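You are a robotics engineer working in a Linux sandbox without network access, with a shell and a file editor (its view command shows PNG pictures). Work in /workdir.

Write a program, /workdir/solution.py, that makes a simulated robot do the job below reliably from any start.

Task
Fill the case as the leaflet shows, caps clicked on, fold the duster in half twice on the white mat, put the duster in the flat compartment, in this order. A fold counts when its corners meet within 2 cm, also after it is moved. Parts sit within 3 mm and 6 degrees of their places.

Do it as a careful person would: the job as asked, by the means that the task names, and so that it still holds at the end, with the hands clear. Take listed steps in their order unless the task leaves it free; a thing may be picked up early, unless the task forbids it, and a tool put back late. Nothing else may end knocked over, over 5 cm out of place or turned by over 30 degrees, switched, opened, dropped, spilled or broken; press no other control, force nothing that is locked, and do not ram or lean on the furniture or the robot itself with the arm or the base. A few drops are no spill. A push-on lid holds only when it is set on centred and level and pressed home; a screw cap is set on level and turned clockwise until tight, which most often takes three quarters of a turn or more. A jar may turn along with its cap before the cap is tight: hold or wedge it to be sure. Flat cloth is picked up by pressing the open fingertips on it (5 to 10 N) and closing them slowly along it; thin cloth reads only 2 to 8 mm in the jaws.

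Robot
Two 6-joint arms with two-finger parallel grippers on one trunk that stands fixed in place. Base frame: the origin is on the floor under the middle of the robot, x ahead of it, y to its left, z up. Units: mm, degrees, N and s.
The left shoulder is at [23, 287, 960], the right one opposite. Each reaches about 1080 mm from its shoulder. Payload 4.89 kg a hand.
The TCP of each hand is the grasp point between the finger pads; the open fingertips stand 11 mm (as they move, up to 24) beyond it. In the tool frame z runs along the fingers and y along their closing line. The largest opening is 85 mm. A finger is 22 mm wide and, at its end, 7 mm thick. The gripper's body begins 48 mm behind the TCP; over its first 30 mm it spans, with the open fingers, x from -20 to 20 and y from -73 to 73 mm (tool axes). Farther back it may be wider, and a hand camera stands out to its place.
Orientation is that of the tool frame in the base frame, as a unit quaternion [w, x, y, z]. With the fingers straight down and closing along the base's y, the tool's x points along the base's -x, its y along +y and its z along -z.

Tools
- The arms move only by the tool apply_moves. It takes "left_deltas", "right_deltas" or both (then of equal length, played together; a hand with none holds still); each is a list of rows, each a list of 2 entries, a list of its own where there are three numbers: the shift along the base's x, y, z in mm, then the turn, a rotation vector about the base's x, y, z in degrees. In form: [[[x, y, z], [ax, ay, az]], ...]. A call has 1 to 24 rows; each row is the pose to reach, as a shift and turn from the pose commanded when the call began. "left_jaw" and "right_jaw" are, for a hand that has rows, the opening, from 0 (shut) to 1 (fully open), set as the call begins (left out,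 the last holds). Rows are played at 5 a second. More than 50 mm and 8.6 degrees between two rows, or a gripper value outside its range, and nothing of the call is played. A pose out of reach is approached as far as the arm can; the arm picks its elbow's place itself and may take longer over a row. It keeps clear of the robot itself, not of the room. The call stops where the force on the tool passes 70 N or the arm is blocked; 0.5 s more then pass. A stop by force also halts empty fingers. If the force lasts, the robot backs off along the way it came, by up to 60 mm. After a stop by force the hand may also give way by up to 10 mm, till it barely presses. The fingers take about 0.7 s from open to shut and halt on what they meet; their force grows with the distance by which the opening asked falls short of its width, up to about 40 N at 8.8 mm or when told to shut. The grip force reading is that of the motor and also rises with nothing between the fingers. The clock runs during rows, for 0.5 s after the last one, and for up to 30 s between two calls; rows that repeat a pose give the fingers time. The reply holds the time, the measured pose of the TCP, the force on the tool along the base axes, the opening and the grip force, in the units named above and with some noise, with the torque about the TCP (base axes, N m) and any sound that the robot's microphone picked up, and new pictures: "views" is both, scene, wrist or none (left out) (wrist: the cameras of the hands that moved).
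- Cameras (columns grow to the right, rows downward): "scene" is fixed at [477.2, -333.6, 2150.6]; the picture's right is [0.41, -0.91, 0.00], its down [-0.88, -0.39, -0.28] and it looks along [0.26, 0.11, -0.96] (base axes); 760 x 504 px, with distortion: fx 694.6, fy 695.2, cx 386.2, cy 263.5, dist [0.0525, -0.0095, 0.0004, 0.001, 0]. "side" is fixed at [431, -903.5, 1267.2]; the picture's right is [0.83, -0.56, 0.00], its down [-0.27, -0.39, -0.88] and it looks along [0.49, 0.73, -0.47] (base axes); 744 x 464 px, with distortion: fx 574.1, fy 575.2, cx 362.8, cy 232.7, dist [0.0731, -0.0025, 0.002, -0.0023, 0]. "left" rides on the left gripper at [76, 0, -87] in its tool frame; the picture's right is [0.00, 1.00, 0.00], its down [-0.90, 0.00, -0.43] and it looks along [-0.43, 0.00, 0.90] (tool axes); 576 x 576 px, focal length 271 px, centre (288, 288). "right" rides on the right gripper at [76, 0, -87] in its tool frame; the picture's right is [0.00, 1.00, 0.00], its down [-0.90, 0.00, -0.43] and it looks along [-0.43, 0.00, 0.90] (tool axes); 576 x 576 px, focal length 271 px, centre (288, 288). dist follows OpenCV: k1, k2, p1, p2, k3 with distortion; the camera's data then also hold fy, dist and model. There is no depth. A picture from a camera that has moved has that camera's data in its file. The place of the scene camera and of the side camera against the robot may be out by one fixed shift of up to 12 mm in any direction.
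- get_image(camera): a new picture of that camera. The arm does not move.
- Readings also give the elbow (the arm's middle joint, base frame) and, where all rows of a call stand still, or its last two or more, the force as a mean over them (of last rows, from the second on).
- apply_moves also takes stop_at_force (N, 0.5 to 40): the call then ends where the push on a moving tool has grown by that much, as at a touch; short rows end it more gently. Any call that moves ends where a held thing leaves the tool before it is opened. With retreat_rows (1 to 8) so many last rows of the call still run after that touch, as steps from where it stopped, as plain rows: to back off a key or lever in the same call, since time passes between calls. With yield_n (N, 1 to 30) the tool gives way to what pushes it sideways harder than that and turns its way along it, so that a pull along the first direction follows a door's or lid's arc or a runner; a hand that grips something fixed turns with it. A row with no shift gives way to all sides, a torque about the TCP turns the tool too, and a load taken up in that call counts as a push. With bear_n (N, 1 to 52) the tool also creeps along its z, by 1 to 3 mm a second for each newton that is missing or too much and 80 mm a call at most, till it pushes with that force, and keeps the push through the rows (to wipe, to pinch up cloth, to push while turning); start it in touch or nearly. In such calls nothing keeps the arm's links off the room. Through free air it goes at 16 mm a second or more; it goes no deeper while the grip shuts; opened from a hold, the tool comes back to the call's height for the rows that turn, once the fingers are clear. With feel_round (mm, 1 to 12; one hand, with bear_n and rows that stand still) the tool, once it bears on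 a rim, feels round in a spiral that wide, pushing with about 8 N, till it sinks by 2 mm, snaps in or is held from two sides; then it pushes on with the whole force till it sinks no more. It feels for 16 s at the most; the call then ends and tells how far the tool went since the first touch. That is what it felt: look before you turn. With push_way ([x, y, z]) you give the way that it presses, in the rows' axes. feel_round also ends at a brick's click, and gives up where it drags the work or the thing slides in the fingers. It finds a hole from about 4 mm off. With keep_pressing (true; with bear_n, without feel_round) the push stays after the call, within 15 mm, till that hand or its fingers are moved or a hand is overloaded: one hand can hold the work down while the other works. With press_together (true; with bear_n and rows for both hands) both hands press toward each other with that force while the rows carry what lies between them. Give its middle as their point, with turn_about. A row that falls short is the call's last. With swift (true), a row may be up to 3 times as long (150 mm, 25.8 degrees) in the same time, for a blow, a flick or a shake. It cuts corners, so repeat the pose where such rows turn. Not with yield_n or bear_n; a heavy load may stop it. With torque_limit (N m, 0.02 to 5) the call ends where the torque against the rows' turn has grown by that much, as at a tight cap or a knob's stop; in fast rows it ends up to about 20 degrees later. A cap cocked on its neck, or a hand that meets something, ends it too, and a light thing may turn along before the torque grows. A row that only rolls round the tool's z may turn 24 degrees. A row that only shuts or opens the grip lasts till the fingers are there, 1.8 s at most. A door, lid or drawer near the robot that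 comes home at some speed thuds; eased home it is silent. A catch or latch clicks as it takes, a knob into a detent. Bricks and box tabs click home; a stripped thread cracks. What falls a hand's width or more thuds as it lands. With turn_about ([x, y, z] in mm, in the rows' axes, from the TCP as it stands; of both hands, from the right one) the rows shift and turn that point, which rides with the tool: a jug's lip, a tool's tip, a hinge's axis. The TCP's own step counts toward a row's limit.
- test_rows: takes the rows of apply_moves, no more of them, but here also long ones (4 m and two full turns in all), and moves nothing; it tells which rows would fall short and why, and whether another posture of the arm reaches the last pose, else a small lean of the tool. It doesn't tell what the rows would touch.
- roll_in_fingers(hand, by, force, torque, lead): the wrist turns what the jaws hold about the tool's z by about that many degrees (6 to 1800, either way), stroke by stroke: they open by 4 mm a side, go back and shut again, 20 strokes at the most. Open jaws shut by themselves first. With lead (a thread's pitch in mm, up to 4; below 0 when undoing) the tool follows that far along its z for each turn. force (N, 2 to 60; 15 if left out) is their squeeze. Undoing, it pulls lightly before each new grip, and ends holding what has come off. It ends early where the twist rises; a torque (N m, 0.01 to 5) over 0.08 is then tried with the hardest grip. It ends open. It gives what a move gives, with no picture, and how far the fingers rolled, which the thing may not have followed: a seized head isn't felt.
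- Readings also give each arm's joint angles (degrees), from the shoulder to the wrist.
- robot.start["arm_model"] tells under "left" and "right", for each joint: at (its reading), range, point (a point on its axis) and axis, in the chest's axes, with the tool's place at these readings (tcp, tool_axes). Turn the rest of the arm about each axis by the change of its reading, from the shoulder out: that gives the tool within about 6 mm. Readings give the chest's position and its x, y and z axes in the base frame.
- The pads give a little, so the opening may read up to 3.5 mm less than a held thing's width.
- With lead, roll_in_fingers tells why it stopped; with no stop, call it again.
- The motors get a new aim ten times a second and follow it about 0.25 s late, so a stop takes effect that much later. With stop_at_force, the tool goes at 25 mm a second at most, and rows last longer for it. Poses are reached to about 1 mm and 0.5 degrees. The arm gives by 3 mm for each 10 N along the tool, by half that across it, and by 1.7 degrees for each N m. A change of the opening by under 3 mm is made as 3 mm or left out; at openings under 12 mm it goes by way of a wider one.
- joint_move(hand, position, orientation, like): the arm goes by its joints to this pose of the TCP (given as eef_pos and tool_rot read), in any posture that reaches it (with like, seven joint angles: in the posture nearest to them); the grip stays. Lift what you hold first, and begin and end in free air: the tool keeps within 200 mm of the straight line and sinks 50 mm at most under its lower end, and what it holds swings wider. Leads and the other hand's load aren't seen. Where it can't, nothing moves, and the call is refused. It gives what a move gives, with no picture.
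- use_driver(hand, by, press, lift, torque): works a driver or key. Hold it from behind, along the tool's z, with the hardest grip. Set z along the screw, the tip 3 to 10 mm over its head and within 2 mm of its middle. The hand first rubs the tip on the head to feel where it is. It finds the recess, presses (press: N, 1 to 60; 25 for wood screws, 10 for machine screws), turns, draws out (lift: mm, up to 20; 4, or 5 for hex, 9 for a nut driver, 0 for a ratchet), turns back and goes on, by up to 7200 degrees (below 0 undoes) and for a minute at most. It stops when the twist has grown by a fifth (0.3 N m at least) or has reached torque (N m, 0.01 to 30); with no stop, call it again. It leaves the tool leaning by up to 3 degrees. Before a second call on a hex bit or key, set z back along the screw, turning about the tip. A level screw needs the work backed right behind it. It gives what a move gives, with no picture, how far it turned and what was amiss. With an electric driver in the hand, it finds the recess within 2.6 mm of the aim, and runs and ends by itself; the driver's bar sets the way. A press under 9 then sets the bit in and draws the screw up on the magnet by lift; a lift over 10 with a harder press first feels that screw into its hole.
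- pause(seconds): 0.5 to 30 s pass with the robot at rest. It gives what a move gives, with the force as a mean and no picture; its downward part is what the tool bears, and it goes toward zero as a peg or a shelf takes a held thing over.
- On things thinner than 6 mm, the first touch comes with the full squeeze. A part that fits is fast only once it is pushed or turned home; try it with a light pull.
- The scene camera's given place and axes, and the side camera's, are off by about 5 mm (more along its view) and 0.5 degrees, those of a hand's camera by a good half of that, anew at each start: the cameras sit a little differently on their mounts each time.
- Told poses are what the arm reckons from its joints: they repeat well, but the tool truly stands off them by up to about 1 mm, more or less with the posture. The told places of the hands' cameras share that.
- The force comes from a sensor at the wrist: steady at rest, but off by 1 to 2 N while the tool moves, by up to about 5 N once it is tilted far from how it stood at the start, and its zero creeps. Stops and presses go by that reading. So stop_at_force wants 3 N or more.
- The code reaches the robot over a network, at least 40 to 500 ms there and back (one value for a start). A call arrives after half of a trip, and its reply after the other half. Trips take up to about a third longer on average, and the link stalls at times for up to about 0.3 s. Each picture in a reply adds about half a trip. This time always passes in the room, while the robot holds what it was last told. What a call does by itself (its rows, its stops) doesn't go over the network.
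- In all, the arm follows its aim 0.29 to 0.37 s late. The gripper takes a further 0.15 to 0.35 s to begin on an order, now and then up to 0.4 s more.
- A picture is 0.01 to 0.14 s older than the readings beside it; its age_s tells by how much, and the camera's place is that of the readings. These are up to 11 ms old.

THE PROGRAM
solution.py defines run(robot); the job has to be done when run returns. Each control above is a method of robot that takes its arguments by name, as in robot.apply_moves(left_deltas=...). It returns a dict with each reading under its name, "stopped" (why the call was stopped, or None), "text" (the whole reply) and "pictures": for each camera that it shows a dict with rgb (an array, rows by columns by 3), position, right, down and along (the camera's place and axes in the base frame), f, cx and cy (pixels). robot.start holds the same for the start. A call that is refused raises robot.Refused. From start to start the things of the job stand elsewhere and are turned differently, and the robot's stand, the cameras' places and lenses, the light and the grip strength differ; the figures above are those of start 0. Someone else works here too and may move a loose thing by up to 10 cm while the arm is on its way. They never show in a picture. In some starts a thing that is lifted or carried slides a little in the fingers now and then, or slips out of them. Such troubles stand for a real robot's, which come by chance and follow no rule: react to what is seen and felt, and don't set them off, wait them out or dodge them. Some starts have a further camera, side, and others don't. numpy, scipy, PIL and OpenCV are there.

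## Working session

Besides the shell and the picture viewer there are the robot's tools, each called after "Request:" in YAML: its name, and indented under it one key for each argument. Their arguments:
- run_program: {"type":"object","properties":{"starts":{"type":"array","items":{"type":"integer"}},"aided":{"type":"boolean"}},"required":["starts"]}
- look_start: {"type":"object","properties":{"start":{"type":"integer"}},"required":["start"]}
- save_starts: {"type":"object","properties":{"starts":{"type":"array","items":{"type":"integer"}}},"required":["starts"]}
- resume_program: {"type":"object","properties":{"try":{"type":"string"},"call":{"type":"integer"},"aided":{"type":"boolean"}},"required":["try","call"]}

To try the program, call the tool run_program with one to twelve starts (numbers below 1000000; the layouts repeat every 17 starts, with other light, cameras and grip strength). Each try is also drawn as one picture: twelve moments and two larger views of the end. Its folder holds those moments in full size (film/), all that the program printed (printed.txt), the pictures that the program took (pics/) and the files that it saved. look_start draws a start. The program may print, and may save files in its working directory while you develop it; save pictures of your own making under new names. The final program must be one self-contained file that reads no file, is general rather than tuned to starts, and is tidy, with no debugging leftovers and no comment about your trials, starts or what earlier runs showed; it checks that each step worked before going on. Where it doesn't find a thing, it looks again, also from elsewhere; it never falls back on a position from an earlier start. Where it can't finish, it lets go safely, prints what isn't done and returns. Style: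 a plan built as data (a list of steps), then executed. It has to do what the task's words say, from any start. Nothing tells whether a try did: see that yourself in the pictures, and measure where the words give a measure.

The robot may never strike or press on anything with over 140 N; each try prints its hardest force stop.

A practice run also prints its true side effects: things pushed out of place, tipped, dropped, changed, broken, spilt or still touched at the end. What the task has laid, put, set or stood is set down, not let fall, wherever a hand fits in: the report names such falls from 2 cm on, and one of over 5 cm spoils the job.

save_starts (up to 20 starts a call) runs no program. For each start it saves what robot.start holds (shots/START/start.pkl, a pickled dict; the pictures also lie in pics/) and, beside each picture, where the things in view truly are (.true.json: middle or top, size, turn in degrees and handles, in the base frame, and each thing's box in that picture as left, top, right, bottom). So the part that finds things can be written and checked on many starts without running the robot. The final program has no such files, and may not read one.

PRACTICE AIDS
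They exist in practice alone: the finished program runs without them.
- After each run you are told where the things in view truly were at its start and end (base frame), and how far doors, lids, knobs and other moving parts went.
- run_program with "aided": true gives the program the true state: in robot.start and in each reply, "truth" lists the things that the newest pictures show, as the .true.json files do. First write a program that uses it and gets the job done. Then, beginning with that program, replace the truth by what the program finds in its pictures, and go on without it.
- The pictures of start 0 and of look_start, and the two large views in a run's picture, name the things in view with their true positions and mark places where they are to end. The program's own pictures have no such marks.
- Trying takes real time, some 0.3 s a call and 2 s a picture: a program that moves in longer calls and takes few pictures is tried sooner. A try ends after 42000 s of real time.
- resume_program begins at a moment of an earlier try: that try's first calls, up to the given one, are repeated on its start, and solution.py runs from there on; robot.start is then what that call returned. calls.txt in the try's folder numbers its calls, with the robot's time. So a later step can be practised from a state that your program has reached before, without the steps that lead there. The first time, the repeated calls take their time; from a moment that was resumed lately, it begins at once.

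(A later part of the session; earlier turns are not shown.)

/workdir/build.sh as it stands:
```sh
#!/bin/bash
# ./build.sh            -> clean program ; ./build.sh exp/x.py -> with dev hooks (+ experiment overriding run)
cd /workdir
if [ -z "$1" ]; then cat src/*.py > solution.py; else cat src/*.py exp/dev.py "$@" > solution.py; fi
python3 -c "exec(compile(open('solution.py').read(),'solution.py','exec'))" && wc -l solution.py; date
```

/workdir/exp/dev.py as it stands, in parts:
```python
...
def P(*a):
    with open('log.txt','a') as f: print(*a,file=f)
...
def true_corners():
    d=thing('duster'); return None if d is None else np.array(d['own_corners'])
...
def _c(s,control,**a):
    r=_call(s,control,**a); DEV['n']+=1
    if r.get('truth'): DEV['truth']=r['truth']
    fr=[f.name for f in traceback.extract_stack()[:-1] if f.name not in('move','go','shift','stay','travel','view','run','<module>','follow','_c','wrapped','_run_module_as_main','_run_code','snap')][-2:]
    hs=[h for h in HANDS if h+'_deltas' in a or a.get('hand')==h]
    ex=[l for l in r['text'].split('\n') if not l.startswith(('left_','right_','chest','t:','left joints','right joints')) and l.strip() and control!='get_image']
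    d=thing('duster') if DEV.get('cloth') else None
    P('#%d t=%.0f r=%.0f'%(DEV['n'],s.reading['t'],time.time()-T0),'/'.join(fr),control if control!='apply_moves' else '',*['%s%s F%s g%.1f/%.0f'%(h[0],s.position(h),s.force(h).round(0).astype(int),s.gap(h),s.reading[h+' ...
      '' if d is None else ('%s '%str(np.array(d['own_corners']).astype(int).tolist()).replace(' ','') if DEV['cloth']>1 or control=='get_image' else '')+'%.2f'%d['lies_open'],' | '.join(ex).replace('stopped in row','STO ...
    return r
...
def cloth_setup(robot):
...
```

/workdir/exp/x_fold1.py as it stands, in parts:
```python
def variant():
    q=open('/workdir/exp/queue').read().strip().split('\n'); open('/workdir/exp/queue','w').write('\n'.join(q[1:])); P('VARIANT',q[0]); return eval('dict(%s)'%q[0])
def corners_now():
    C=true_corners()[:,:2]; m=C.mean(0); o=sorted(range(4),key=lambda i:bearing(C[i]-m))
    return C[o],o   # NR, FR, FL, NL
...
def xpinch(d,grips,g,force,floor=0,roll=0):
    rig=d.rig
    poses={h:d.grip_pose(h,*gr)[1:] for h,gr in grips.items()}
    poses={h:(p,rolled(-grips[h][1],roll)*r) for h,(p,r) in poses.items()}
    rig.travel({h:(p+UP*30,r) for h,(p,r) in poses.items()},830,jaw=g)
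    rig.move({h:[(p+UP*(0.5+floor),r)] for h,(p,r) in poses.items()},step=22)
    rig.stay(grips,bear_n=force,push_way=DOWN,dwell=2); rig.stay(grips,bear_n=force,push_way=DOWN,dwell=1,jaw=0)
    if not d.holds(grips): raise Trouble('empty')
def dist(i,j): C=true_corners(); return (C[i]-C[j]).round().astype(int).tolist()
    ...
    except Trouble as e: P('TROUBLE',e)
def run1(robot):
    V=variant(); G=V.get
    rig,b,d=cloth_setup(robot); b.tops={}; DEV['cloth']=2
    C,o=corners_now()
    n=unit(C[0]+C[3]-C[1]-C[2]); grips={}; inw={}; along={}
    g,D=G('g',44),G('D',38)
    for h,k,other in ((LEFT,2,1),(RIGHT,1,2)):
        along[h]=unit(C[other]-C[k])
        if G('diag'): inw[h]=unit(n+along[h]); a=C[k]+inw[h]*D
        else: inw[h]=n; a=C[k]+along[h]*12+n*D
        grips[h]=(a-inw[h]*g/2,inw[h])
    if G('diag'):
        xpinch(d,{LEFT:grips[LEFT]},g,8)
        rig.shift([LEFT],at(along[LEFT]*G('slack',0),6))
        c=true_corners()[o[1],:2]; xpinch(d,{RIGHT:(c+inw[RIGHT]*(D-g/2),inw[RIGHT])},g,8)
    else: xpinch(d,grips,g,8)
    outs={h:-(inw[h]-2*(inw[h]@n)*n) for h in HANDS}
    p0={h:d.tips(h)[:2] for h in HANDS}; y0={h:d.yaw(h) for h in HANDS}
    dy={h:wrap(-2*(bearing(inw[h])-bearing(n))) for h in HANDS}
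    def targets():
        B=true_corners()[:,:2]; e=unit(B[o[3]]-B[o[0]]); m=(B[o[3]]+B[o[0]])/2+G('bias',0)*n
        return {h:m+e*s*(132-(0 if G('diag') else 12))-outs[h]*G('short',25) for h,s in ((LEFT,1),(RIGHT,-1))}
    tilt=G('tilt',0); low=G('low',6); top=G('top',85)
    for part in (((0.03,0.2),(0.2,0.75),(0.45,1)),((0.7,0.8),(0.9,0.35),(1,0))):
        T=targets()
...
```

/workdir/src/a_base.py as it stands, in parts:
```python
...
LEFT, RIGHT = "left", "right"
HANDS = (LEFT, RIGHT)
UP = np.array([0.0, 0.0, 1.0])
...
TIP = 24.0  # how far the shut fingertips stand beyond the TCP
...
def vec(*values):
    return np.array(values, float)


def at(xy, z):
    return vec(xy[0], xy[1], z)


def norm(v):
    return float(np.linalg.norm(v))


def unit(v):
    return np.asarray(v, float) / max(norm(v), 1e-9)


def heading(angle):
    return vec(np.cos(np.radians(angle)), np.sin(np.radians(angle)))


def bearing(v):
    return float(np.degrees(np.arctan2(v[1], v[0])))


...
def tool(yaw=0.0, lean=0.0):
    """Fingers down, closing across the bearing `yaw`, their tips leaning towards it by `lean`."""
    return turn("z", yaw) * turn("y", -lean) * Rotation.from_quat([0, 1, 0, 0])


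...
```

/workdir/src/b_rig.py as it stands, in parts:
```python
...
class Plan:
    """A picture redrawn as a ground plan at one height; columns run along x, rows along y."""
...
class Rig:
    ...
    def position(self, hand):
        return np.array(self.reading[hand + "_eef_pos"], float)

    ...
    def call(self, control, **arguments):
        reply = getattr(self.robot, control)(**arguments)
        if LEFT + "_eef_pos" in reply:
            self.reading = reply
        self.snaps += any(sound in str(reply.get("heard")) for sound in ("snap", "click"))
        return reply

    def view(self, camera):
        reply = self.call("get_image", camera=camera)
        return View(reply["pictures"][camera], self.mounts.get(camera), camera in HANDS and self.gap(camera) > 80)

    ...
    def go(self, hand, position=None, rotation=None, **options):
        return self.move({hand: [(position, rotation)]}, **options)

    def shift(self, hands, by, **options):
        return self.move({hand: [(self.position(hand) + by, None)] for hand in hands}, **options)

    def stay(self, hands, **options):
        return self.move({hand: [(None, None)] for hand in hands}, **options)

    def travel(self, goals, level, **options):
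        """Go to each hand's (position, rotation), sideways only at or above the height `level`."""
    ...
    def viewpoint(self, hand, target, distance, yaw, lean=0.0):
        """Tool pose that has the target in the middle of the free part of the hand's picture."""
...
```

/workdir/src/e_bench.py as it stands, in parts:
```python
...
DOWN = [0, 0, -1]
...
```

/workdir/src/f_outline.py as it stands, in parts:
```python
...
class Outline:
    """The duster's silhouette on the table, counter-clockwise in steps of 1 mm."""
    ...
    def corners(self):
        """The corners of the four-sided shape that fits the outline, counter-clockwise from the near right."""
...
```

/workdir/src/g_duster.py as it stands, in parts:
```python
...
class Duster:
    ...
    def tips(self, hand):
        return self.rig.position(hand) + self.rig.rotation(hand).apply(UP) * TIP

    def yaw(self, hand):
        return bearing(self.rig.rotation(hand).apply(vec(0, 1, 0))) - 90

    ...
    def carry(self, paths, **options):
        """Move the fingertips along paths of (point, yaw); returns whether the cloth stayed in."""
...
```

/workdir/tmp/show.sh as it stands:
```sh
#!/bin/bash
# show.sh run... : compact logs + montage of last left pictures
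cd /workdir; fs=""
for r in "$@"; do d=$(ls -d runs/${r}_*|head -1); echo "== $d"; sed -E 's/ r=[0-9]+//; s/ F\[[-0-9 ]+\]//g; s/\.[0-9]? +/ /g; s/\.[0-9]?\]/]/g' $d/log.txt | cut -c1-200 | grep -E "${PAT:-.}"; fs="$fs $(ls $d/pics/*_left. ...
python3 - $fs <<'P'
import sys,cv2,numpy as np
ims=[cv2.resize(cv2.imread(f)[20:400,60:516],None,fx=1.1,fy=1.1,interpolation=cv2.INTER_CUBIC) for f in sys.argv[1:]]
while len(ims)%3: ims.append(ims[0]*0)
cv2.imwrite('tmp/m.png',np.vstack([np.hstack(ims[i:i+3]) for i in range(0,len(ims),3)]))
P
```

View /workdir/tmp/m.png

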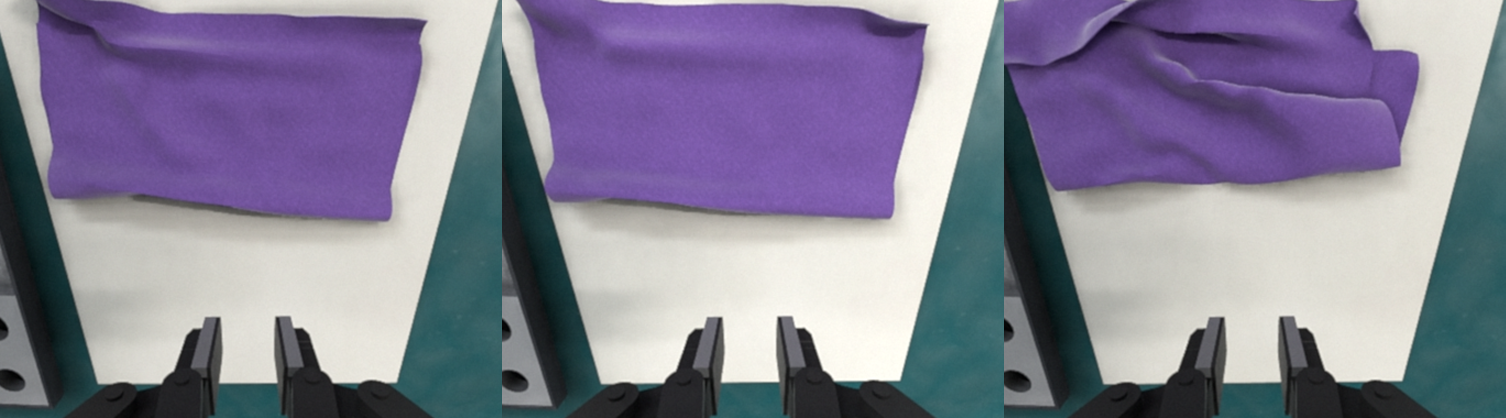

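```bash
cd /workdir
sed -i "s/+'%.2f'%d\['lies_open'\]/+'%.2f z%d'%(d['lies_open'],d['top_z'])/" exp/dev.py
grep -n "z%d" exp/dev.py | head -2
cut -c1-170 runs/011_start7/log.txt | sed -n 1,48p | sed -E 's/ r=[0-9]+//; s/ F\[[-0-9 ]+\]//g; s/\.[0-9]? +/ /g; s/\.[0-9]?\]/]/g'
python3 - <<'E'
src=open('/workdir/exp/x_fold1.py').read()
head=src[:src.index('def run1')]
open('/workdir/exp/lib1.py','w').write(head)
open('/workdir/exp/x_crease.py','w').write('''
def run1(robot):
    rig,b,d=cloth_setup(robot); b.tops={}; DEV['cloth']=2
    C,o=corners_now()
    n=unit(C[0]+C[3]-C[1]-C[2]); al=unit(C[1]-C[2])
    a=C[2]+al*12+n*16
    xpinch(d,{LEFT:(a,n)},44,8)
    rig.shift([LEFT],UP*4); rig.stay([LEFT],jaw=44,dwell=1); rig.shift([LEFT],UP*40); rig.stay([LEFT],jaw=0,dwell=3); rig.view(LEFT)
    for force,dwell in ((6,2),(25,22)):
        rig.go(LEFT,at(a-n*4,742+TIP+3),step=10); rig.stay([LEFT],bear_n=force,push_way=DOWN,dwell=dwell); rig.shift([LEFT],UP*40,dwell=3); rig.view(LEFT)
    rig.call('pause',seconds=8)
    # inboard pinch on the near edge: does the corner follow?
    C,o=corners_now(); a=C[3]+unit(C[0]-C[3])*65-n*16
    xpinch(d,{LEFT:(a,-n)},44,8)
    rig.shift([LEFT],UP*60,step=20); rig.view(LEFT); rig.shift([LEFT],UP*-57,step=20)
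    rig.stay([LEFT],bear_n=4,push_way=DOWN,dwell=1); rig.stay([LEFT],bear_n=4,push_way=DOWN,dwell=2,jaw=44); rig.shift([LEFT],UP*40,dwell=2); rig.view(LEFT)
''')
E
./build.sh exp/lib1.py exp/x_crease.py
```

```text
29:      '' if d is None else ('%s '%str(np.array(d['own_corners']).astype(int).tolist()).replace(' ','') if DEV['cloth']>1 or control=='get_image' else '')+'%.2f z%d'%(d['lies_open'],d['top_z']),' | '.join(ex).replace('stopped in row','STOP').replace('; the commanded pose','#').split('#')[0].replace('the force on the tool changed by as much as was asked','force')[:500])
#1 t=2 spread/park  r[629 -99 971] g85.2/0 0.20 
#2 t=4 spread/look  l[ 725 300 1043] g85.2/0 0.20 
#3 t=4 spread/look get_image [[596,371,743],[623,298,742],[664,176,743],[575,270,742]] 0.20 
OUTLINE o003 cover 0.195 whole True tips [664, 174]*2:0.47 edges []
#4 t=8 spread/pinch  l[655 176 810] g30.0/0 0.20 
#5 t=9 spread/pinch  l[656 177 767] g30.0/0 0.20 
#6 t=10 spread/pinch  l[656 177 765] g30.7/2 0.20 
#7 t=12 spread/pinch  l[656 178 766] g0.0/31 0.21 
#8 t=14 spread/pinch  l[657 177 775] g0.0/30 0.21 
#9 t=16 spread/let_go  l[657 176 776] g31.9/0 0.21 
#10 t=17 spread/let_go  l[656 177 835] g31.9/0 0.21 
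#11 t=20 spread/look  l[ 725 300 1043] g31.9/0 0.21 
#12 t=20 spread/look get_image [[596,371,743],[622,298,742],[669,174,743],[575,270,742]] 0.21 
OUTLINE o012 cover 0.202 whole True tips [670, 172]*2:0.70 [599, 374]*0:0.03 edges []
#13 t=23 spread/pinch  l[662 176 811 ] g28.8/0 0.21 
#14 t=24 spread/pinch  l[662 176 767] g28.8/0 0.21 
#15 t=26 spread/pinch  l[662 176 766] g29.3/1 0.21 
#16 t=28 spread/pinch  l[661 177 766] g1.7/38 0.20 
#17 t=29 spread/pinch  l[662 176 776] g1.7/38 0.21 
===== trail []
#18 t=33 trail/carry  l[ 654 178 1031] g1.7/38 0.16 
#19 t=36 trail/carry  l[ 644 180 1166 ] g1.7/38 0.11 
#20 t=41 trail/carry  l[644 525 782] g1.7/38 0.46 
===== open_from_corner []
#21 t=43 open_from_corner/look  r[651 280 996] g85.2/0 0.46 
#22 t=43 open_from_corner/look get_image [[649,168,743],[560,290,743],[646,528,757],[705,294,743]] 0.46 
OUTLINE o022 cover 0.466 whole True tips [559, 288]*1:1.00 [646, 166]*0:1.00 edges []
#23 t=47 open_from_corner/pinch  r[575 297 810] g30.0/0 0.46 
#24 t=48 open_from_corner/pinch  r[575 297 767] g30.0/0 0.46 
#25 t=49 open_from_corner/pinch  r[575 297 766] g30.5/1 0.46 
#26 t=55 open_from_corner/pinch  r[577 297 767] g1.9/9 0.46 
#27 t=56 open_from_corner/pinch  r[575 297 774] g1.9/9 0.46 
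===== drape [-1, 225.0, 250]
#28 t=60 drape/carry  l[ 804 398 1041] g1.7/37 r[ 794 177 1037] g1.9/8 0.19 
#29 t=62 drape/carry  l[ 803 412 1041] g1.7/38 r[ 795 161 1038] g1.9/8 0.16 STOP 1 (left hand): force
#30 t=66 drape/carry  l[559 408 779] g1.7/38 r[560 169 780] g1.9/8 0.93 
#31 t=68 spread/let_go  l[559 408 779] g31.7/0 r[560 169 780] g31.9/0 0.95 
#32 t=69 spread/let_go  l[558 408 840 ] g31.7/0 r[560 169 840] g31.9/0 0.95 
#33 t=74 park  r[ 629 -100 972] g31.9/0 0.95 
#34 t=79 look  l[ 725 299 1042] g31.7/0 0.95 
#35 t=79 look get_image [[799,135,744],[543,164,743],[541,423,743],[811,403,743]] 0.95 
OUTLINE o035 cover 0.948 whole True tips [795, 137]*0:1.00 [803, 399]:1.00 [538, 418]*2:0.05 [545, 168]*1:0.01 edges [np.float64(1.0), np.float64(0.23)]
1429 solution.py
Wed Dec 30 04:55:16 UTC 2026
```

Request:
resume_program:
  try: "runs/011_start7"
  call: 35
  aided: true

```text
start 7: the program ran to its end; ended at 135 s after 29 calls; force stops 0; side effects: none; picture: runs/020_start7/film.png
truly, at the start (base frame, mm): eyepiece case middle [709.0, -2.0, 752.0], turned -93.0 degrees; red eyepiece middle [578.0, -431.0, 771.0], turned -46.0 degrees; yellow eyepiece middle [900.0, -232.0, 771.0], turned -87.0 degrees; blue eyepiece middle [811.0, -212.0, 771.0], turned 148.0 degrees; brass extender tube middle [688.0, -175.0, 779.0], turned 11.0 degrees; lens fluid bottle middle [812.0, -154.0, 780.0], turned -113.0 degrees; orange dust blower middle [907.0, -316.0, 791.0], turned 166.0 degrees; white eye cap middle [583.0, -185.0, 747.0], turned 90.0 degrees; white eye cap middle [777.0, -416.0, 747.0], turned -135.0 degrees; white eye cap middle [788.0, -336.0, 747.0], turned -101.0 degrees; green tube cap middle [595.0, -265.0, 747.0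], turned 113.0 degrees; teal bottle cap middle [718.0, -356.0, 747.0], turned -63.0 degrees; duster middle [613.0, 290.0, 762.0], its own corners [[596.0, 371.0, 743.0], [623.0, 298.0, 742.0], [664.0, 176.0, 743.0], [575.0, 270.0, 742.0]], 20% lying open; white mat top [690.0, 300.0, 742.0], turned -90.0 degrees; flat compartment top [643.0, 2.0, 745.0], turned -93.0 degrees
truly, at the end (base frame, mm): eyepiece case middle [709.0, -2.0, 752.0], turned -93.0 degrees; red eyepiece middle [578.0, -431.0, 771.0], turned -46.0 degrees; yellow eyepiece middle [900.0, -232.0, 771.0], turned -87.0 degrees; blue eyepiece middle [811.0, -212.0, 771.0], turned 148.0 degrees; brass extender tube middle [688.0, -175.0, 779.0], turned 11.0 degrees; lens fluid bottle middle [812.0, -154.0, 780.0], turned -113.0 degrees; orange dust blower middle [907.0, -316.0, 791.0], turned 166.0 degrees; white eye cap middle [583.0, -185.0, 747.0], turned 90.0 degrees; white eye cap middle [777.0, -416.0, 747.0], turned -135.0 degrees; white eye cap middle [788.0, -336.0, 747.0], turned -101.0 degrees; green tube cap middle [595.0, -265.0, 747.0], turned 113.0 degrees; teal bottle cap middle [718.0, -356.0, 747.0], turned -63.0 degrees; duster middle [658.0, 292.0, 746.0], its own corners [[787.0, 148.0, 744.0], [523.0, 181.0, 743.0], [537.0, 415.0, 752.0], [790.0, 409.0, 743.0]], 87% lying open; white mat top [690.0, 300.0, 742.0], turned -90.0 degrees; flat compartment top [643.0, 2.0, 745.0], turned -93.0 degrees
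```

```bash
cd /workdir && N=5 tmp/show.sh 020
```

```text
== runs/020_start7
#1 t=82 run1/xpinch  l[795 392 796] g44.9/0 [[799,135,744],[543,164,743],[541,423,743],[811,403,743]] 0.95 z755 
#2 t=84 run1/xpinch  l[794 392 766] g44.9/0 [[799,135,744],[543,164,743],[541,423,743],[811,403,743]] 0.95 z755 
#3 t=85 run1/xpinch  l[795 392 764 ] g45.1/2 [[799,135,744],[543,164,743],[541,423,743],[811,403,743]] 0.95 z755 
#4 t=87 run1/xpinch  l[795 392 766] g1.9/34 [[800,135,744],[542,164,743],[554,429,743],[796,403,744]] 0.95 z757 
#5 t=88 run1  l[795 392 766] g1.9/34 [[800,135,744],[542,164,743],[554,429,743],[796,403,744]] 0.95 z757 
#6 t=90 run1  l[795 392 766] g44.4/0 [[800,135,744],[542,164,743],[554,429,743],[806,400,743]] 0.95 z756 
#7 t=91 run1  l[794 393 806] g44.4/0 [[800,135,744],[542,164,743],[554,429,743],[806,400,743]] 0.95 z756 
#8 t=93 run1  l[794 392 806] g0.0/30 [[800,135,744],[542,164,743],[554,429,743],[806,400,743]] 0.95 z756 
#9 t=93 run1 get_image [[800,135,744],[542,164,743],[554,429,743],[806,400,743]] 0.95 z756 
#10 t=95 run1  l[800 394 775] g0.0/31 [[800,135,744],[542,164,743],[554,429,743],[806,400,742]] 0.95 z756 
#11 t=96 run1  l[799 392 766] g0.0/30 [[800,135,744],[542,164,743],[554,429,743],[812,388,743]] 0.95 z756 
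#12 t=98 run1  l[798 391 803] g0.0/31 [[800,135,744],[542,164,743],[554,429,743],[813,389,743]] 0.95 z756 
#13 t=98 run1 get_image [[800,135,744],[542,164,743],[554,429,743],[813,389,743]] 0.95 z756 
#14 t=100 run1  l[798 392 769 ] g0.0/31 [[800,135,744],[542,164,743],[554,429,743],[813,388,743]] 0.95 z756 
#15 t=105 run1  l[798 392 766] g0.0/30 [[800,135,744],[542,164,743],[554,429,743],[813,388,743]] 0.95 z756 
#16 t=107 run1  l[798 392 793] g0.0/31 [[800,135,744],[542,164,743],[554,429,743],[813,389,743]] 0.95 z756 
#17 t=107 run1 get_image [[800,135,744],[542,164,743],[554,429,743],[813,389,743]] 0.95 z756 
#18 t=116 run1 pause [[800,135,744],[542,164,743],[554,429,743],[813,389,743]] 0.95 z756 
#19 t=118 run1/xpinch  l[566 362 796] g44.9/0 [[800,135,744],[542,164,743],[554,429,743],[813,389,743]] 0.95 z756 
#20 t=119 run1/xpinch  l[568 362 766] g44.9/0 [[800,135,744],[542,164,743],[554,429,743],[813,389,743]] 0.95 z756 
#21 t=121 run1/xpinch  l[568 362 763] g44.9/2 [[800,135,744],[542,164,743],[555,429,743],[813,389,743]] 0.95 z756 
#22 t=127 run1/xpinch  l[567 362 767] g1.9/11 [[795,141,744],[539,165,743],[543,421,743],[805,397,743]] 0.92 z757 
#23 t=128 run1  l[567 362 825] g1.9/11 [[787,148,744],[523,181,743],[546,420,789],[789,409,743]] 0.87 z813 
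#24 t=128 run1 get_image [[787,148,744],[523,181,743],[546,420,789],[789,409,743]] 0.87 z813 
#25 t=130 run1  l[567 362 767] g1.9/12 [[787,148,744],[523,181,743],[532,405,743],[789,409,743]] 0.87 z765 
#26 t=131 run1  l[567 361 767 ] g1.9/11 [[787,148,744],[523,181,743],[532,405,743],[789,409,743]] 0.87 z765 
#27 t=133 run1  l[567 362 764] g44.4/0 [[787,148,744],[523,181,743],[540,405,757],[790,409,743]] 0.87 z767 
#28 t=135 run1  l[567 362 803] g44.4/0 [[787,148,744],[523,181,743],[537,415,752],[790,409,743]] 0.87 z765 
#29 t=135 run1 get_image [[787,148,744],[523,181,743],[537,415,752],[790,409,743]] 0.87 z765 
```

View /workdir/tmp/m.png

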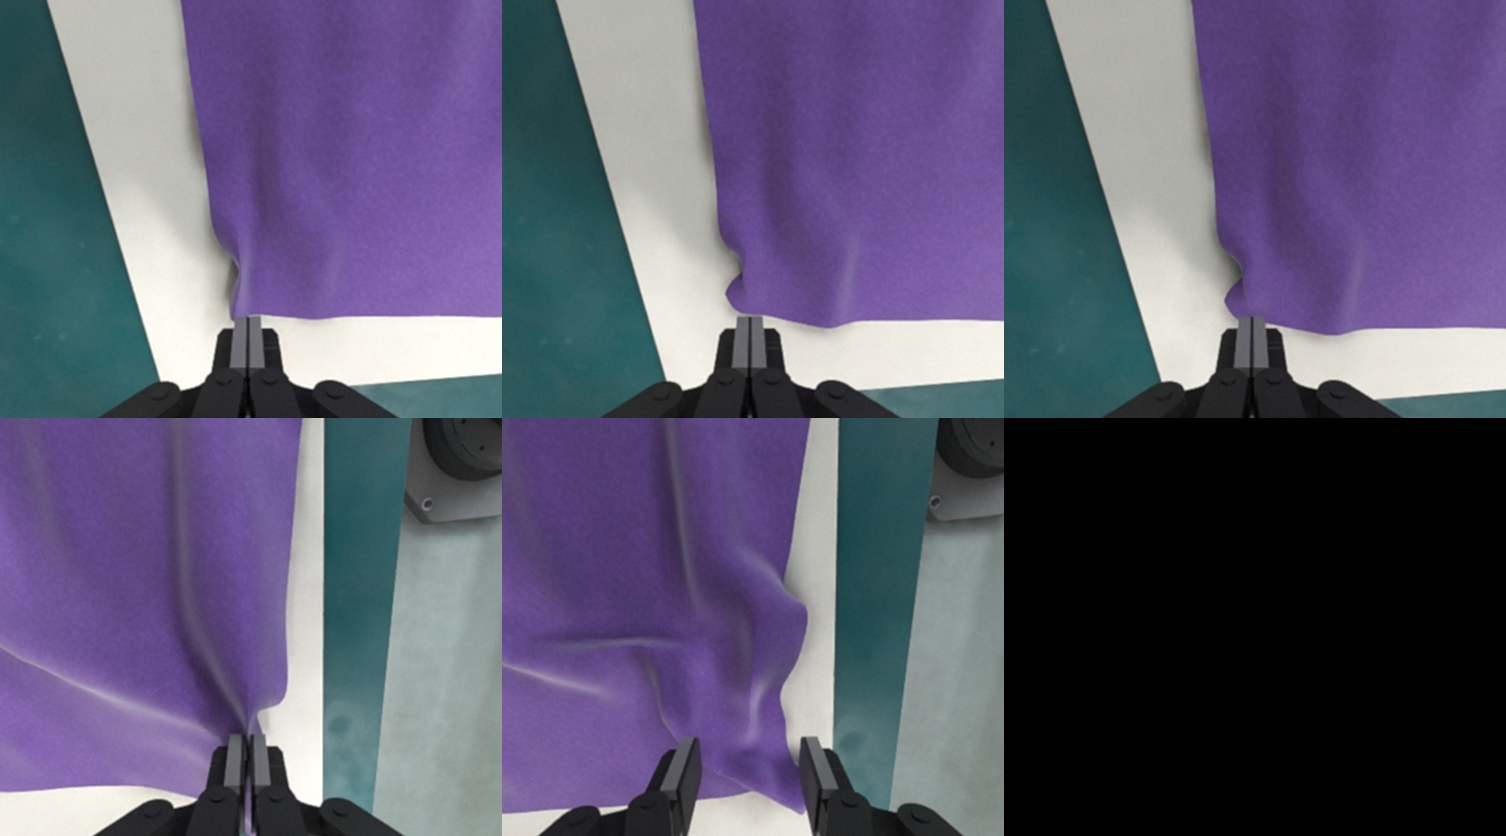

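```bash
cd /workdir
cat > exp/x_mid.py <<'E'
def spread4():
    C=true_corners(); return max(norm(a-b) for a,b in itertools.combinations(C,2)), max(norm((a-b)[:2]) for a,b in itertools.combinations(C,2))
def lay(d,ends,way,drop,low,drag,step=30):
    rig=d.rig; yaws={h:d.yaw(h) for h in ends}
    d.carry({h:[(at(d.tips(h),d.floor+drop+15),yaws[h])] for h in ends},step=step,dwell=2)
    d.carry({h:[(at(e-way*(drop+drag+20),d.floor+drop+15),yaws[h])] for h,e in ends.items()},step=step,dwell=2)
    d.carry({h:[(at(e-way*(drop+drag),d.floor+drop+low),yaws[h]),(at(e-way*drag,d.floor+low),yaws[h]),(at(e,d.floor+low),yaws[h])] for h,e in ends.items()},step=step)
def run1(robot):
    V=variant(); G=V.get
    rig,b,d=cloth_setup(robot); b.tops={}; DEV['cloth']=2
    C,o=corners_now()
    n=unit(C[1]+C[2]-C[0]-C[3]); mids={LEFT:(C[2]+C[3])/2,RIGHT:(C[0]+C[1])/2}; e=unit(mids[LEFT]-mids[RIGHT]); g=G('g',44)
    inb=G('inb',20); spots={LEFT:mids[LEFT]-e*inb,RIGHT:mids[RIGHT]+e*inb}
    xpinch(d,{h:(s,n) for h,s in spots.items()},g,G('F',8))
    w=G('way',-1); span=norm(spots[LEFT]-spots[RIGHT])
    ends={h:d.mat+(w*G('end',85),s*span/2) for h,s in ((LEFT,1),(RIGHT,-1))}
    lay(d,ends,vec(w,0),135-g/2,G('low',6),G('drag',20))
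    P('HELD',dist(o[2],o[3]),dist(o[1],o[0]))
    rig.stay(HANDS,jaw=24,dwell=1); rig.shift(HANDS,UP*50,step=30)
    P('FOLD1',dist(o[2],o[3]),dist(o[1],o[0]))
    rig.travel({RIGHT:(at(d.mat+(-60,-400),970),tool(0)),LEFT:rig.viewpoint(LEFT,at(d.mat-(20,0),742),280,0)},850)
    Q=Outline(Plan(rig.view(LEFT),d.mat,340,744)).corners(); P(Q.round().tolist())
    C=true_corners()[o,:2]; n=unit(C[2]+C[3]-C[0]-C[1]); g=G('g2',44)
    spot=Q.mean(0)+n*((C.mean(0)-Q.mean(0))@n)
    xpinch(d,{LEFT:(spot,n)},g,G('F2',8),1)
    lay(d,{LEFT:d.mat+(0,-75)},vec(0,-1),135-g/2,G('low2',8),G('drag2',20))
    P('HELD2',spread4())
    rig.stay([LEFT],jaw=24,dwell=1); rig.shift([LEFT],UP*50,step=30)
    P('FOLD2',dist(o[2],o[3]),dist(o[1],o[0]),dist(o[2],o[1]),dist(o[3],o[0]),spread4())
    rig.travel({LEFT:rig.viewpoint(LEFT,at(d.mat-(20,0),742),220,0)},850); rig.view(LEFT)
E
cat > exp/queue <<'E'
way=-1
E
./build.sh exp/lib1.py exp/x_mid.py
```

```text
1443 solution.py
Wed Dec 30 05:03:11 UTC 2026
```

Request:
resume_program:
  try: "runs/011_start7"
  call: 35
  aided: true

```text
start 7: the program ran to its end; ended at 128 s after 22 calls; force stops 0; side effects: none; picture: runs/021_start7/film.png
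truly, at the start (base frame, mm): eyepiece case middle [709.0, -2.0, 752.0], turned -93.0 degrees; red eyepiece middle [578.0, -431.0, 771.0], turned -46.0 degrees; yellow eyepiece middle [900.0, -232.0, 771.0], turned -87.0 degrees; blue eyepiece middle [811.0, -212.0, 771.0], turned 148.0 degrees; brass extender tube middle [688.0, -175.0, 779.0], turned 11.0 degrees; lens fluid bottle middle [812.0, -154.0, 780.0], turned -113.0 degrees; orange dust blower middle [907.0, -316.0, 791.0], turned 166.0 degrees; white eye cap middle [583.0, -185.0, 747.0], turned 90.0 degrees; white eye cap middle [777.0, -416.0, 747.0], turned -135.0 degrees; white eye cap middle [788.0, -336.0, 747.0], turned -101.0 degrees; green tube cap middle [595.0, -265.0, 747.0], turned 113.0 degrees; teal bottle cap middle [718.0, -356.0, 747.0], turned -63.0 degrees; duster middle [613.0, 290.0, 762.0], its own corners [[596.0, 371.0, 743.0], [623.0, 298.0, 742.0], [664.0, 176.0, 743.0], [575.0, 270.0, 742.0]], 20% lying open; white mat top [690.0, 300.0, 742.0], turned -90.0 degrees; flat compartment top [643.0, 2.0, 745.0], turned -93.0 degrees
truly, at the end (base frame, mm): eyepiece case middle [709.0, -2.0, 752.0], turned -93.0 degrees; red eyepiece middle [578.0, -431.0, 771.0], turned -46.0 degrees; yellow eyepiece middle [900.0, -232.0, 771.0], turned -87.0 degrees; blue eyepiece middle [811.0, -212.0, 771.0], turned 148.0 degrees; brass extender tube middle [688.0, -175.0, 779.0], turned 11.0 degrees; lens fluid bottle middle [812.0, -154.0, 780.0], turned -113.0 degrees; orange dust blower middle [907.0, -316.0, 791.0], turned 166.0 degrees; white eye cap middle [583.0, -185.0, 747.0], turned 90.0 degrees; white eye cap middle [777.0, -416.0, 747.0], turned -135.0 degrees; white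 eye cap middle [788.0, -336.0, 747.0], turned -101.0 degrees; green tube cap middle [595.0, -265.0, 747.0], turned 113.0 degrees; teal bottle cap middle [718.0, -356.0, 747.0], turned -63.0 degrees; duster middle [679.0, 298.0, 753.0], its own corners [[756.0, 297.0, 744.0], [646.0, 239.0, 745.0], [671.0, 420.0, 750.0], [752.0, 346.0, 743.0]], 31% lying open; white mat top [690.0, 300.0, 742.0], turned -90.0 degrees; flat compartment top [643.0, 2.0, 745.0], turned -93.0 degrees; eyepiece leaflet middle [1057.0, 16.0, 873.0], turned -91.0 degrees
```

```bash
cd /workdir && N=2 tmp/show.sh 021
```

```text
== runs/021_start7
VARIANT way=-1
#1 t=82 run1/xpinch  l[676 393 796] g44.9/0 r[671 169 796] g43.9/0 [[799,135,744],[543,164,743],[541,423,743],[811,403,743]] 0.95 z755 
#2 t=84 run1/xpinch  l[675 393 766 ] g44.9/0 r[671 169 765] g43.9/1 [[799,135,744],[543,164,743],[541,423,743],[811,403,743]] 0.95 z755 
#3 t=86 run1/xpinch  l[675 393 764] g45.1/1 r[671 169 765 ] g43.9/1 [[799,135,744],[543,164,743],[541,423,743],[811,403,743]] 0.95 z755 
#4 t=92 run1/xpinch  l[675 393 766] g1.9/37 r[669 170 767 ] g1.9/38 [[787,134,744],[549,160,743],[556,424,743],[794,409,743]] 0.87 z756 
#5 t=94 lay/carry  l[676 392 890] g1.9/38 r[670 169 889] g1.7/38 [[689,140,745],[680,158,747],[673,416,745],[683,406,743]] 0.10 z879 
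#6 t=96 lay/carry  l[757 411 894] g1.9/38 r[754 186 894] g1.7/38 [[782,162,750],[769,178,752],[758,435,750],[769,425,747]] 0.09 z884 
#7 t=99 lay/carry  l[605 412 771] g1.9/38 r[605 188 771] g1.9/38 [[724,161,765],[724,173,756],[725,434,750],[727,428,748]] 0.48 z765 
HELD [2, -6, -2] [0, -12, 9]
#8 t=100 run1  l[604 412 771] g24.0/0 r[605 188 771] g23.5/0 [[724,162,764],[724,173,756],[725,434,750],[727,428,748]] 0.48 z764 
#9 t=102 run1  l[604 411 822] g24.0/0 r[605 188 821] g24.0/0 [[724,162,764],[724,173,755],[725,434,750],[727,428,748]] 0.49 z764 
FOLD1 [2, -6, -2] [0, -11, 9]
#10 t=106 run1  l[717 301 932] g24.0/0 r[ 629 -100 970 ] g24.0/0 [[724,162,764],[724,173,755],[725,434,750],[727,428,748]] 0.49 z764 
#11 t=106 run1 get_image [[724,162,764],[724,173,755],[725,434,750],[727,428,748]] 0.49 z764 
OUTLINE o011 cover 0.480 whole True tips [727, 153]:0.71 [722, 430]*2:0.09 [591, 430]:0.78 [593, 163]:0.71 edges [np.float64(0.74), np.float64(0.25)]
[[601.0, 162], [729.0, 157], [722.0, 431], [591.0, 428]]
#12 t=108 run1/xpinch  l[660 299 796] g43.9/0 [[724,162,764],[724,173,755],[725,434,750],[727,428,748]] 0.49 z764 
#13 t=109 run1/xpinch  l[661 300 767] g43.9/0 [[724,162,764],[724,173,755],[725,434,750],[727,428,748]] 0.49 z764 
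#14 t=110 run1/xpinch  l[661 300 764] g43.9/0 [[724,162,764],[724,173,755],[724,434,750],[727,428,748]] 0.49 z764 
#15 t=116 run1/xpinch  l[661 299 766] g1.9/14 [[733,180,758],[724,173,756],[724,434,751],[728,415,743]] 0.45 z773 
#16 t=119 lay/carry  l[660 299 890] g1.9/14 [[731,292,745],[708,180,757],[695,428,750],[720,306,745]] 0.29 z880 
#17 t=120 lay/carry  l[690 378 894] g1.9/14 [[760,321,771],[649,247,757],[695,428,750],[746,393,747]] 0.24 z884 
#18 t=123 lay/carry  l[690 224 774] g1.9/13 [[755,297,744],[646,238,743],[670,420,750],[751,346,743]] 0.31 z778 
HELD2 (183.7090090333079, 183.5755975068582)
#19 t=125 run1  l[690 225 774 ] g24.0/0 [[756,297,744],[646,239,745],[671,420,750],[752,346,743]] 0.31 z778 
#20 t=126 run1  l[689 224 824 ] g24.0/0 [[756,297,744],[646,239,745],[671,420,750],[752,346,743]] 0.31 z778 
FOLD2 [81, -74, -7] [110, 58, -1] [-4, 49, -1] [25, 181, 5] (182.7867610085588, 182.7183625145541)
#21 t=128 run1  l[723 298 873] g24.0/0 [[756,297,744],[646,239,745],[671,420,750],[752,346,743]] 0.31 z778 
#22 t=128 run1 get_image [[756,297,744],[646,239,745],[671,420,750],[752,346,743]] 0.31 z778 
```

View /workdir/tmp/m.png

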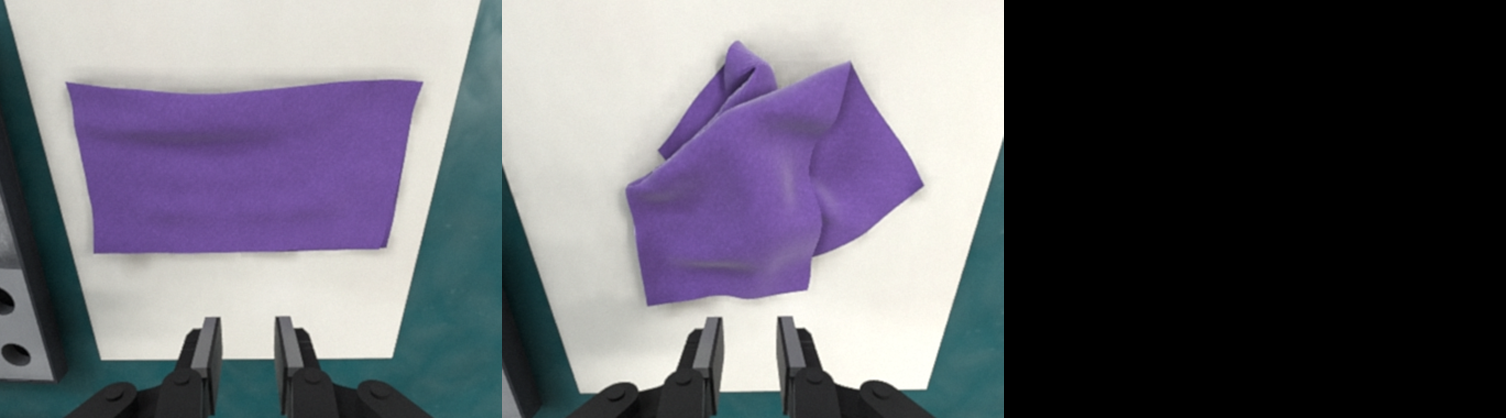

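```bash
cd /workdir
tail -25 runs/021_start7/calls.txt | cut -c1-100 | head -16
python3 - <<'E'
src=open('/workdir/exp/x_mid.py').read()
open('/workdir/exp/lib1.py','a').write(src[:src.index('def run1')])
open('/workdir/exp/x_mid.py','w').write(src[src.index('def run1'):])
E
cat > exp/x_tent.py <<'E'
def run1(robot):
    V=variant(); G=V.get
    rig,b,d=cloth_setup(robot); b.tops={}; DEV['cloth']=2
    o=[1,0,3,2]
    Q=Outline(Plan(rig.view(LEFT),d.mat,340,744)).corners()
    C=true_corners()[o,:2]; n=unit(C[2]+C[3]-C[0]-C[1]); e=heading(bearing(n)-90)
    mid=Q.mean(0)+n*((C.mean(0)-Q.mean(0))@n); half=((Q[1]+Q[2])/2-mid)@e
    xpinch(d,{LEFT:(mid-e*(half-G('in1',18)),n)},G('g1',60),G('F1',8),1)
    rig.shift([LEFT],UP*G('lift',25),step=10,dwell=1); rig.view(LEFT)
    rig.stay([LEFT],jaw=G('g2',50),dwell=1); rig.shift([LEFT],UP*45,step=30)
    p=rig.position(LEFT); spot=mid+e*G('at',0)
    rig.go(LEFT,at(spot,p[2]),dwell=1); rig.view(LEFT)
    rig.go(LEFT,at(spot,742+TIP+G('z2',4)),step=15,dwell=1); rig.stay([LEFT],jaw=0,dwell=1)
    lay(d,{LEFT:d.mat+(0,-75)},vec(0,-1),110,G('low2',8),G('drag2',20))
    P('HELD2',spread4())
    rig.stay([LEFT],jaw=24,dwell=1); rig.shift([LEFT],UP*50,step=30)
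    P('FOLD2',dist(o[2],o[3]),dist(o[1],o[0]),dist(o[2],o[1]),dist(o[3],o[0]),spread4())
    rig.travel({LEFT:rig.viewpoint(LEFT,at(d.mat-(20,0),742),220,0)},850); rig.view(LEFT)
E
cat > exp/queue <<'E'
g1=60,lift=25
E
./build.sh exp/lib1.py exp/x_tent.py
```

```text
33 73.6 s apply_moves
34 79.0 s apply_moves
35 79.1 s get_image
36 82.4 s apply_moves
37 84.4 s apply_moves
38 85.8 s apply_moves
39 92.3 s apply_moves
40 94.5 s apply_moves
41 96.2 s apply_moves
42 98.6 s apply_moves
43 100.3 s apply_moves
44 101.6 s apply_moves
45 105.6 s apply_moves
46 105.8 s get_image
47 107.8 s apply_moves
48 109.1 s apply_moves
1438 solution.py
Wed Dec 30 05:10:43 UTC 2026
```

Request:
resume_program:
  try: "runs/021_start7"
  call: 46
  aided: true

```text
start 7: the program ran to its end; ended at 142 s after 20 calls; force stops 0; side effects: none; picture: runs/022_start7/film.png
truly, at the start (base frame, mm): eyepiece case middle [709.0, -2.0, 752.0], turned -93.0 degrees; red eyepiece middle [578.0, -431.0, 771.0], turned -46.0 degrees; yellow eyepiece middle [900.0, -232.0, 771.0], turned -87.0 degrees; blue eyepiece middle [811.0, -212.0, 771.0], turned 148.0 degrees; brass extender tube middle [688.0, -175.0, 779.0], turned 11.0 degrees; lens fluid bottle middle [812.0, -154.0, 780.0], turned -113.0 degrees; orange dust blower middle [907.0, -316.0, 791.0], turned 166.0 degrees; white eye cap middle [583.0, -185.0, 747.0], turned 90.0 degrees; white eye cap middle [777.0, -416.0, 747.0], turned -135.0 degrees; white eye cap middle [788.0, -336.0, 747.0], turned -101.0 degrees; green tube cap middle [595.0, -265.0, 747.0], turned 113.0 degrees; teal bottle cap middle [718.0, -356.0, 747.0], turned -63.0 degrees; duster middle [613.0, 290.0, 762.0], its own corners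 [[596.0, 371.0, 743.0], [623.0, 298.0, 742.0], [664.0, 176.0, 743.0], [575.0, 270.0, 742.0]], 20% lying open; white mat top [690.0, 300.0, 742.0], turned -90.0 degrees; flat compartment top [643.0, 2.0, 745.0], turned -93.0 degrees
truly, at the end (base frame, mm): eyepiece case middle [709.0, -2.0, 752.0], turned -93.0 degrees; red eyepiece middle [578.0, -431.0, 771.0], turned -46.0 degrees; yellow eyepiece middle [900.0, -232.0, 771.0], turned -87.0 degrees; blue eyepiece middle [811.0, -212.0, 771.0], turned 148.0 degrees; brass extender tube middle [688.0, -175.0, 779.0], turned 11.0 degrees; lens fluid bottle middle [812.0, -154.0, 780.0], turned -113.0 degrees; orange dust blower middle [907.0, -316.0, 791.0], turned 166.0 degrees; white eye cap middle [583.0, -185.0, 747.0], turned 90.0 degrees; white eye cap middle [777.0, -416.0, 747.0], turned -135.0 degrees; white eye cap middle [788.0, -336.0, 747.0], turned -101.0 degrees; green tube cap middle [595.0, -265.0, 747.0], turned 113.0 degrees; teal bottle cap middle [718.0, -356.0, 747.0], turned -63.0 degrees; duster middle [686.0, 265.0, 749.0], its own corners [[745.0, 316.0, 743.0], [733.0, 313.0, 743.0], [713.0, 354.0, 750.0], [751.0, 318.0, 748.0]], 27% lying open; white mat top [690.0, 300.0, 742.0], turned -90.0 degrees; flat compartment top [643.0, 2.0, 745.0], turned -93.0 degrees; eyepiece leaflet middle [1057.0, 16.0, 873.0], turned -91.0 degrees
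```

```bash
cd /workdir && N=3 tmp/show.sh 022
```

```text
== runs/022_start7
VARIANT g1=60,lift=25
#1 t=106 run1 get_image [[724,162,764],[724,173,755],[725,434,750],[727,428,748]] 0.49 z764 
OUTLINE o001 cover 0.480 whole True tips [727, 153]:0.70 [722, 430]*2:0.09 [591, 431]:0.74 [593, 162]:0.77 edges [np.float64(0.75), np.float64(0.25)]
#2 t=108 run1/xpinch  l[613 300 796] g60.0/0 [[724,162,764],[724,173,755],[725,434,750],[727,428,748]] 0.49 z764 
#3 t=109 run1/xpinch  l[614 299 767] g60.0/0 [[724,162,764],[724,173,755],[725,434,750],[727,428,748]] 0.49 z764 
#4 t=111 run1/xpinch  l[613 299 763] g60.0/0 [[724,162,764],[724,173,756],[724,434,750],[727,428,748]] 0.49 z764 
#5 t=116 run1/xpinch  l[615 299 767] g7.7/9 [[712,176,757],[712,174,757],[715,435,749],[723,402,744]] 0.44 z776 
#6 t=119 run1  l[614 299 788] g1.9/37 [[708,182,755],[707,177,757],[712,434,749],[722,396,743]] 0.44 z790 
#7 t=119 run1 get_image [[708,182,755],[707,177,757],[712,434,749],[722,396,743]] 0.44 z790 
#8 t=121 run1  l[614 299 788] g49.9/0 [[709,182,755],[707,176,756],[712,434,749],[722,396,743]] 0.45 z782 
#9 t=122 run1  l[614 299 833] g49.9/0 [[709,182,755],[707,176,756],[712,434,749],[722,396,743]] 0.45 z782 
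#10 t=123 run1  l[660 299 833] g49.9/0 [[709,182,755],[707,176,756],[712,434,749],[722,396,743]] 0.45 z782 
#11 t=123 run1 get_image [[709,182,755],[707,176,756],[712,434,749],[722,396,743]] 0.45 z782 
#12 t=126 run1  l[660 299 769] g49.9/0 [[709,182,755],[707,176,756],[712,434,749],[722,396,743]] 0.44 z782 
#13 t=132 run1  l[660 299 769] g2.9/6 [[718,203,755],[710,191,757],[712,434,749],[716,391,744]] 0.42 z782 
#14 t=134 lay/carry  l[660 299 891] g2.9/5 [[723,287,771],[712,286,757],[705,346,752],[710,317,769]] 0.10 z903 
#15 t=135 lay/carry  l[689 375 891] g2.9/5 [[748,355,771],[736,339,761],[709,351,752],[740,392,768]] 0.11 z903 
#16 t=138 lay/carry  l[690 224 774] g3.1/7 [[744,316,743],[733,313,742],[712,354,750],[751,318,748]] 0.22 z787 
HELD2 (53.113086899558006, 53.075418038862395)
#17 t=139 run1  l[690 225 773] g24.0/0 [[745,316,743],[733,313,743],[712,354,750],[751,319,747]] 0.24 z782 
#18 t=140 run1  l[690 225 824 ] g24.0/0 [[745,316,743],[733,313,743],[713,354,750],[751,318,748]] 0.27 z773 
FOLD2 [38, -36, -2] [12, 3, 0] [6, 2, 5] [-20, 41, 7] (52.38320341483518, 52.3450093132096)
#19 t=142 run1  l[723 299 873] g24.0/0 [[745,316,743],[733,313,743],[713,354,750],[751,318,748]] 0.27 z773 
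#20 t=142 run1 get_image [[745,316,743],[733,313,743],[713,354,750],[751,318,748]] 0.27 z773 
```

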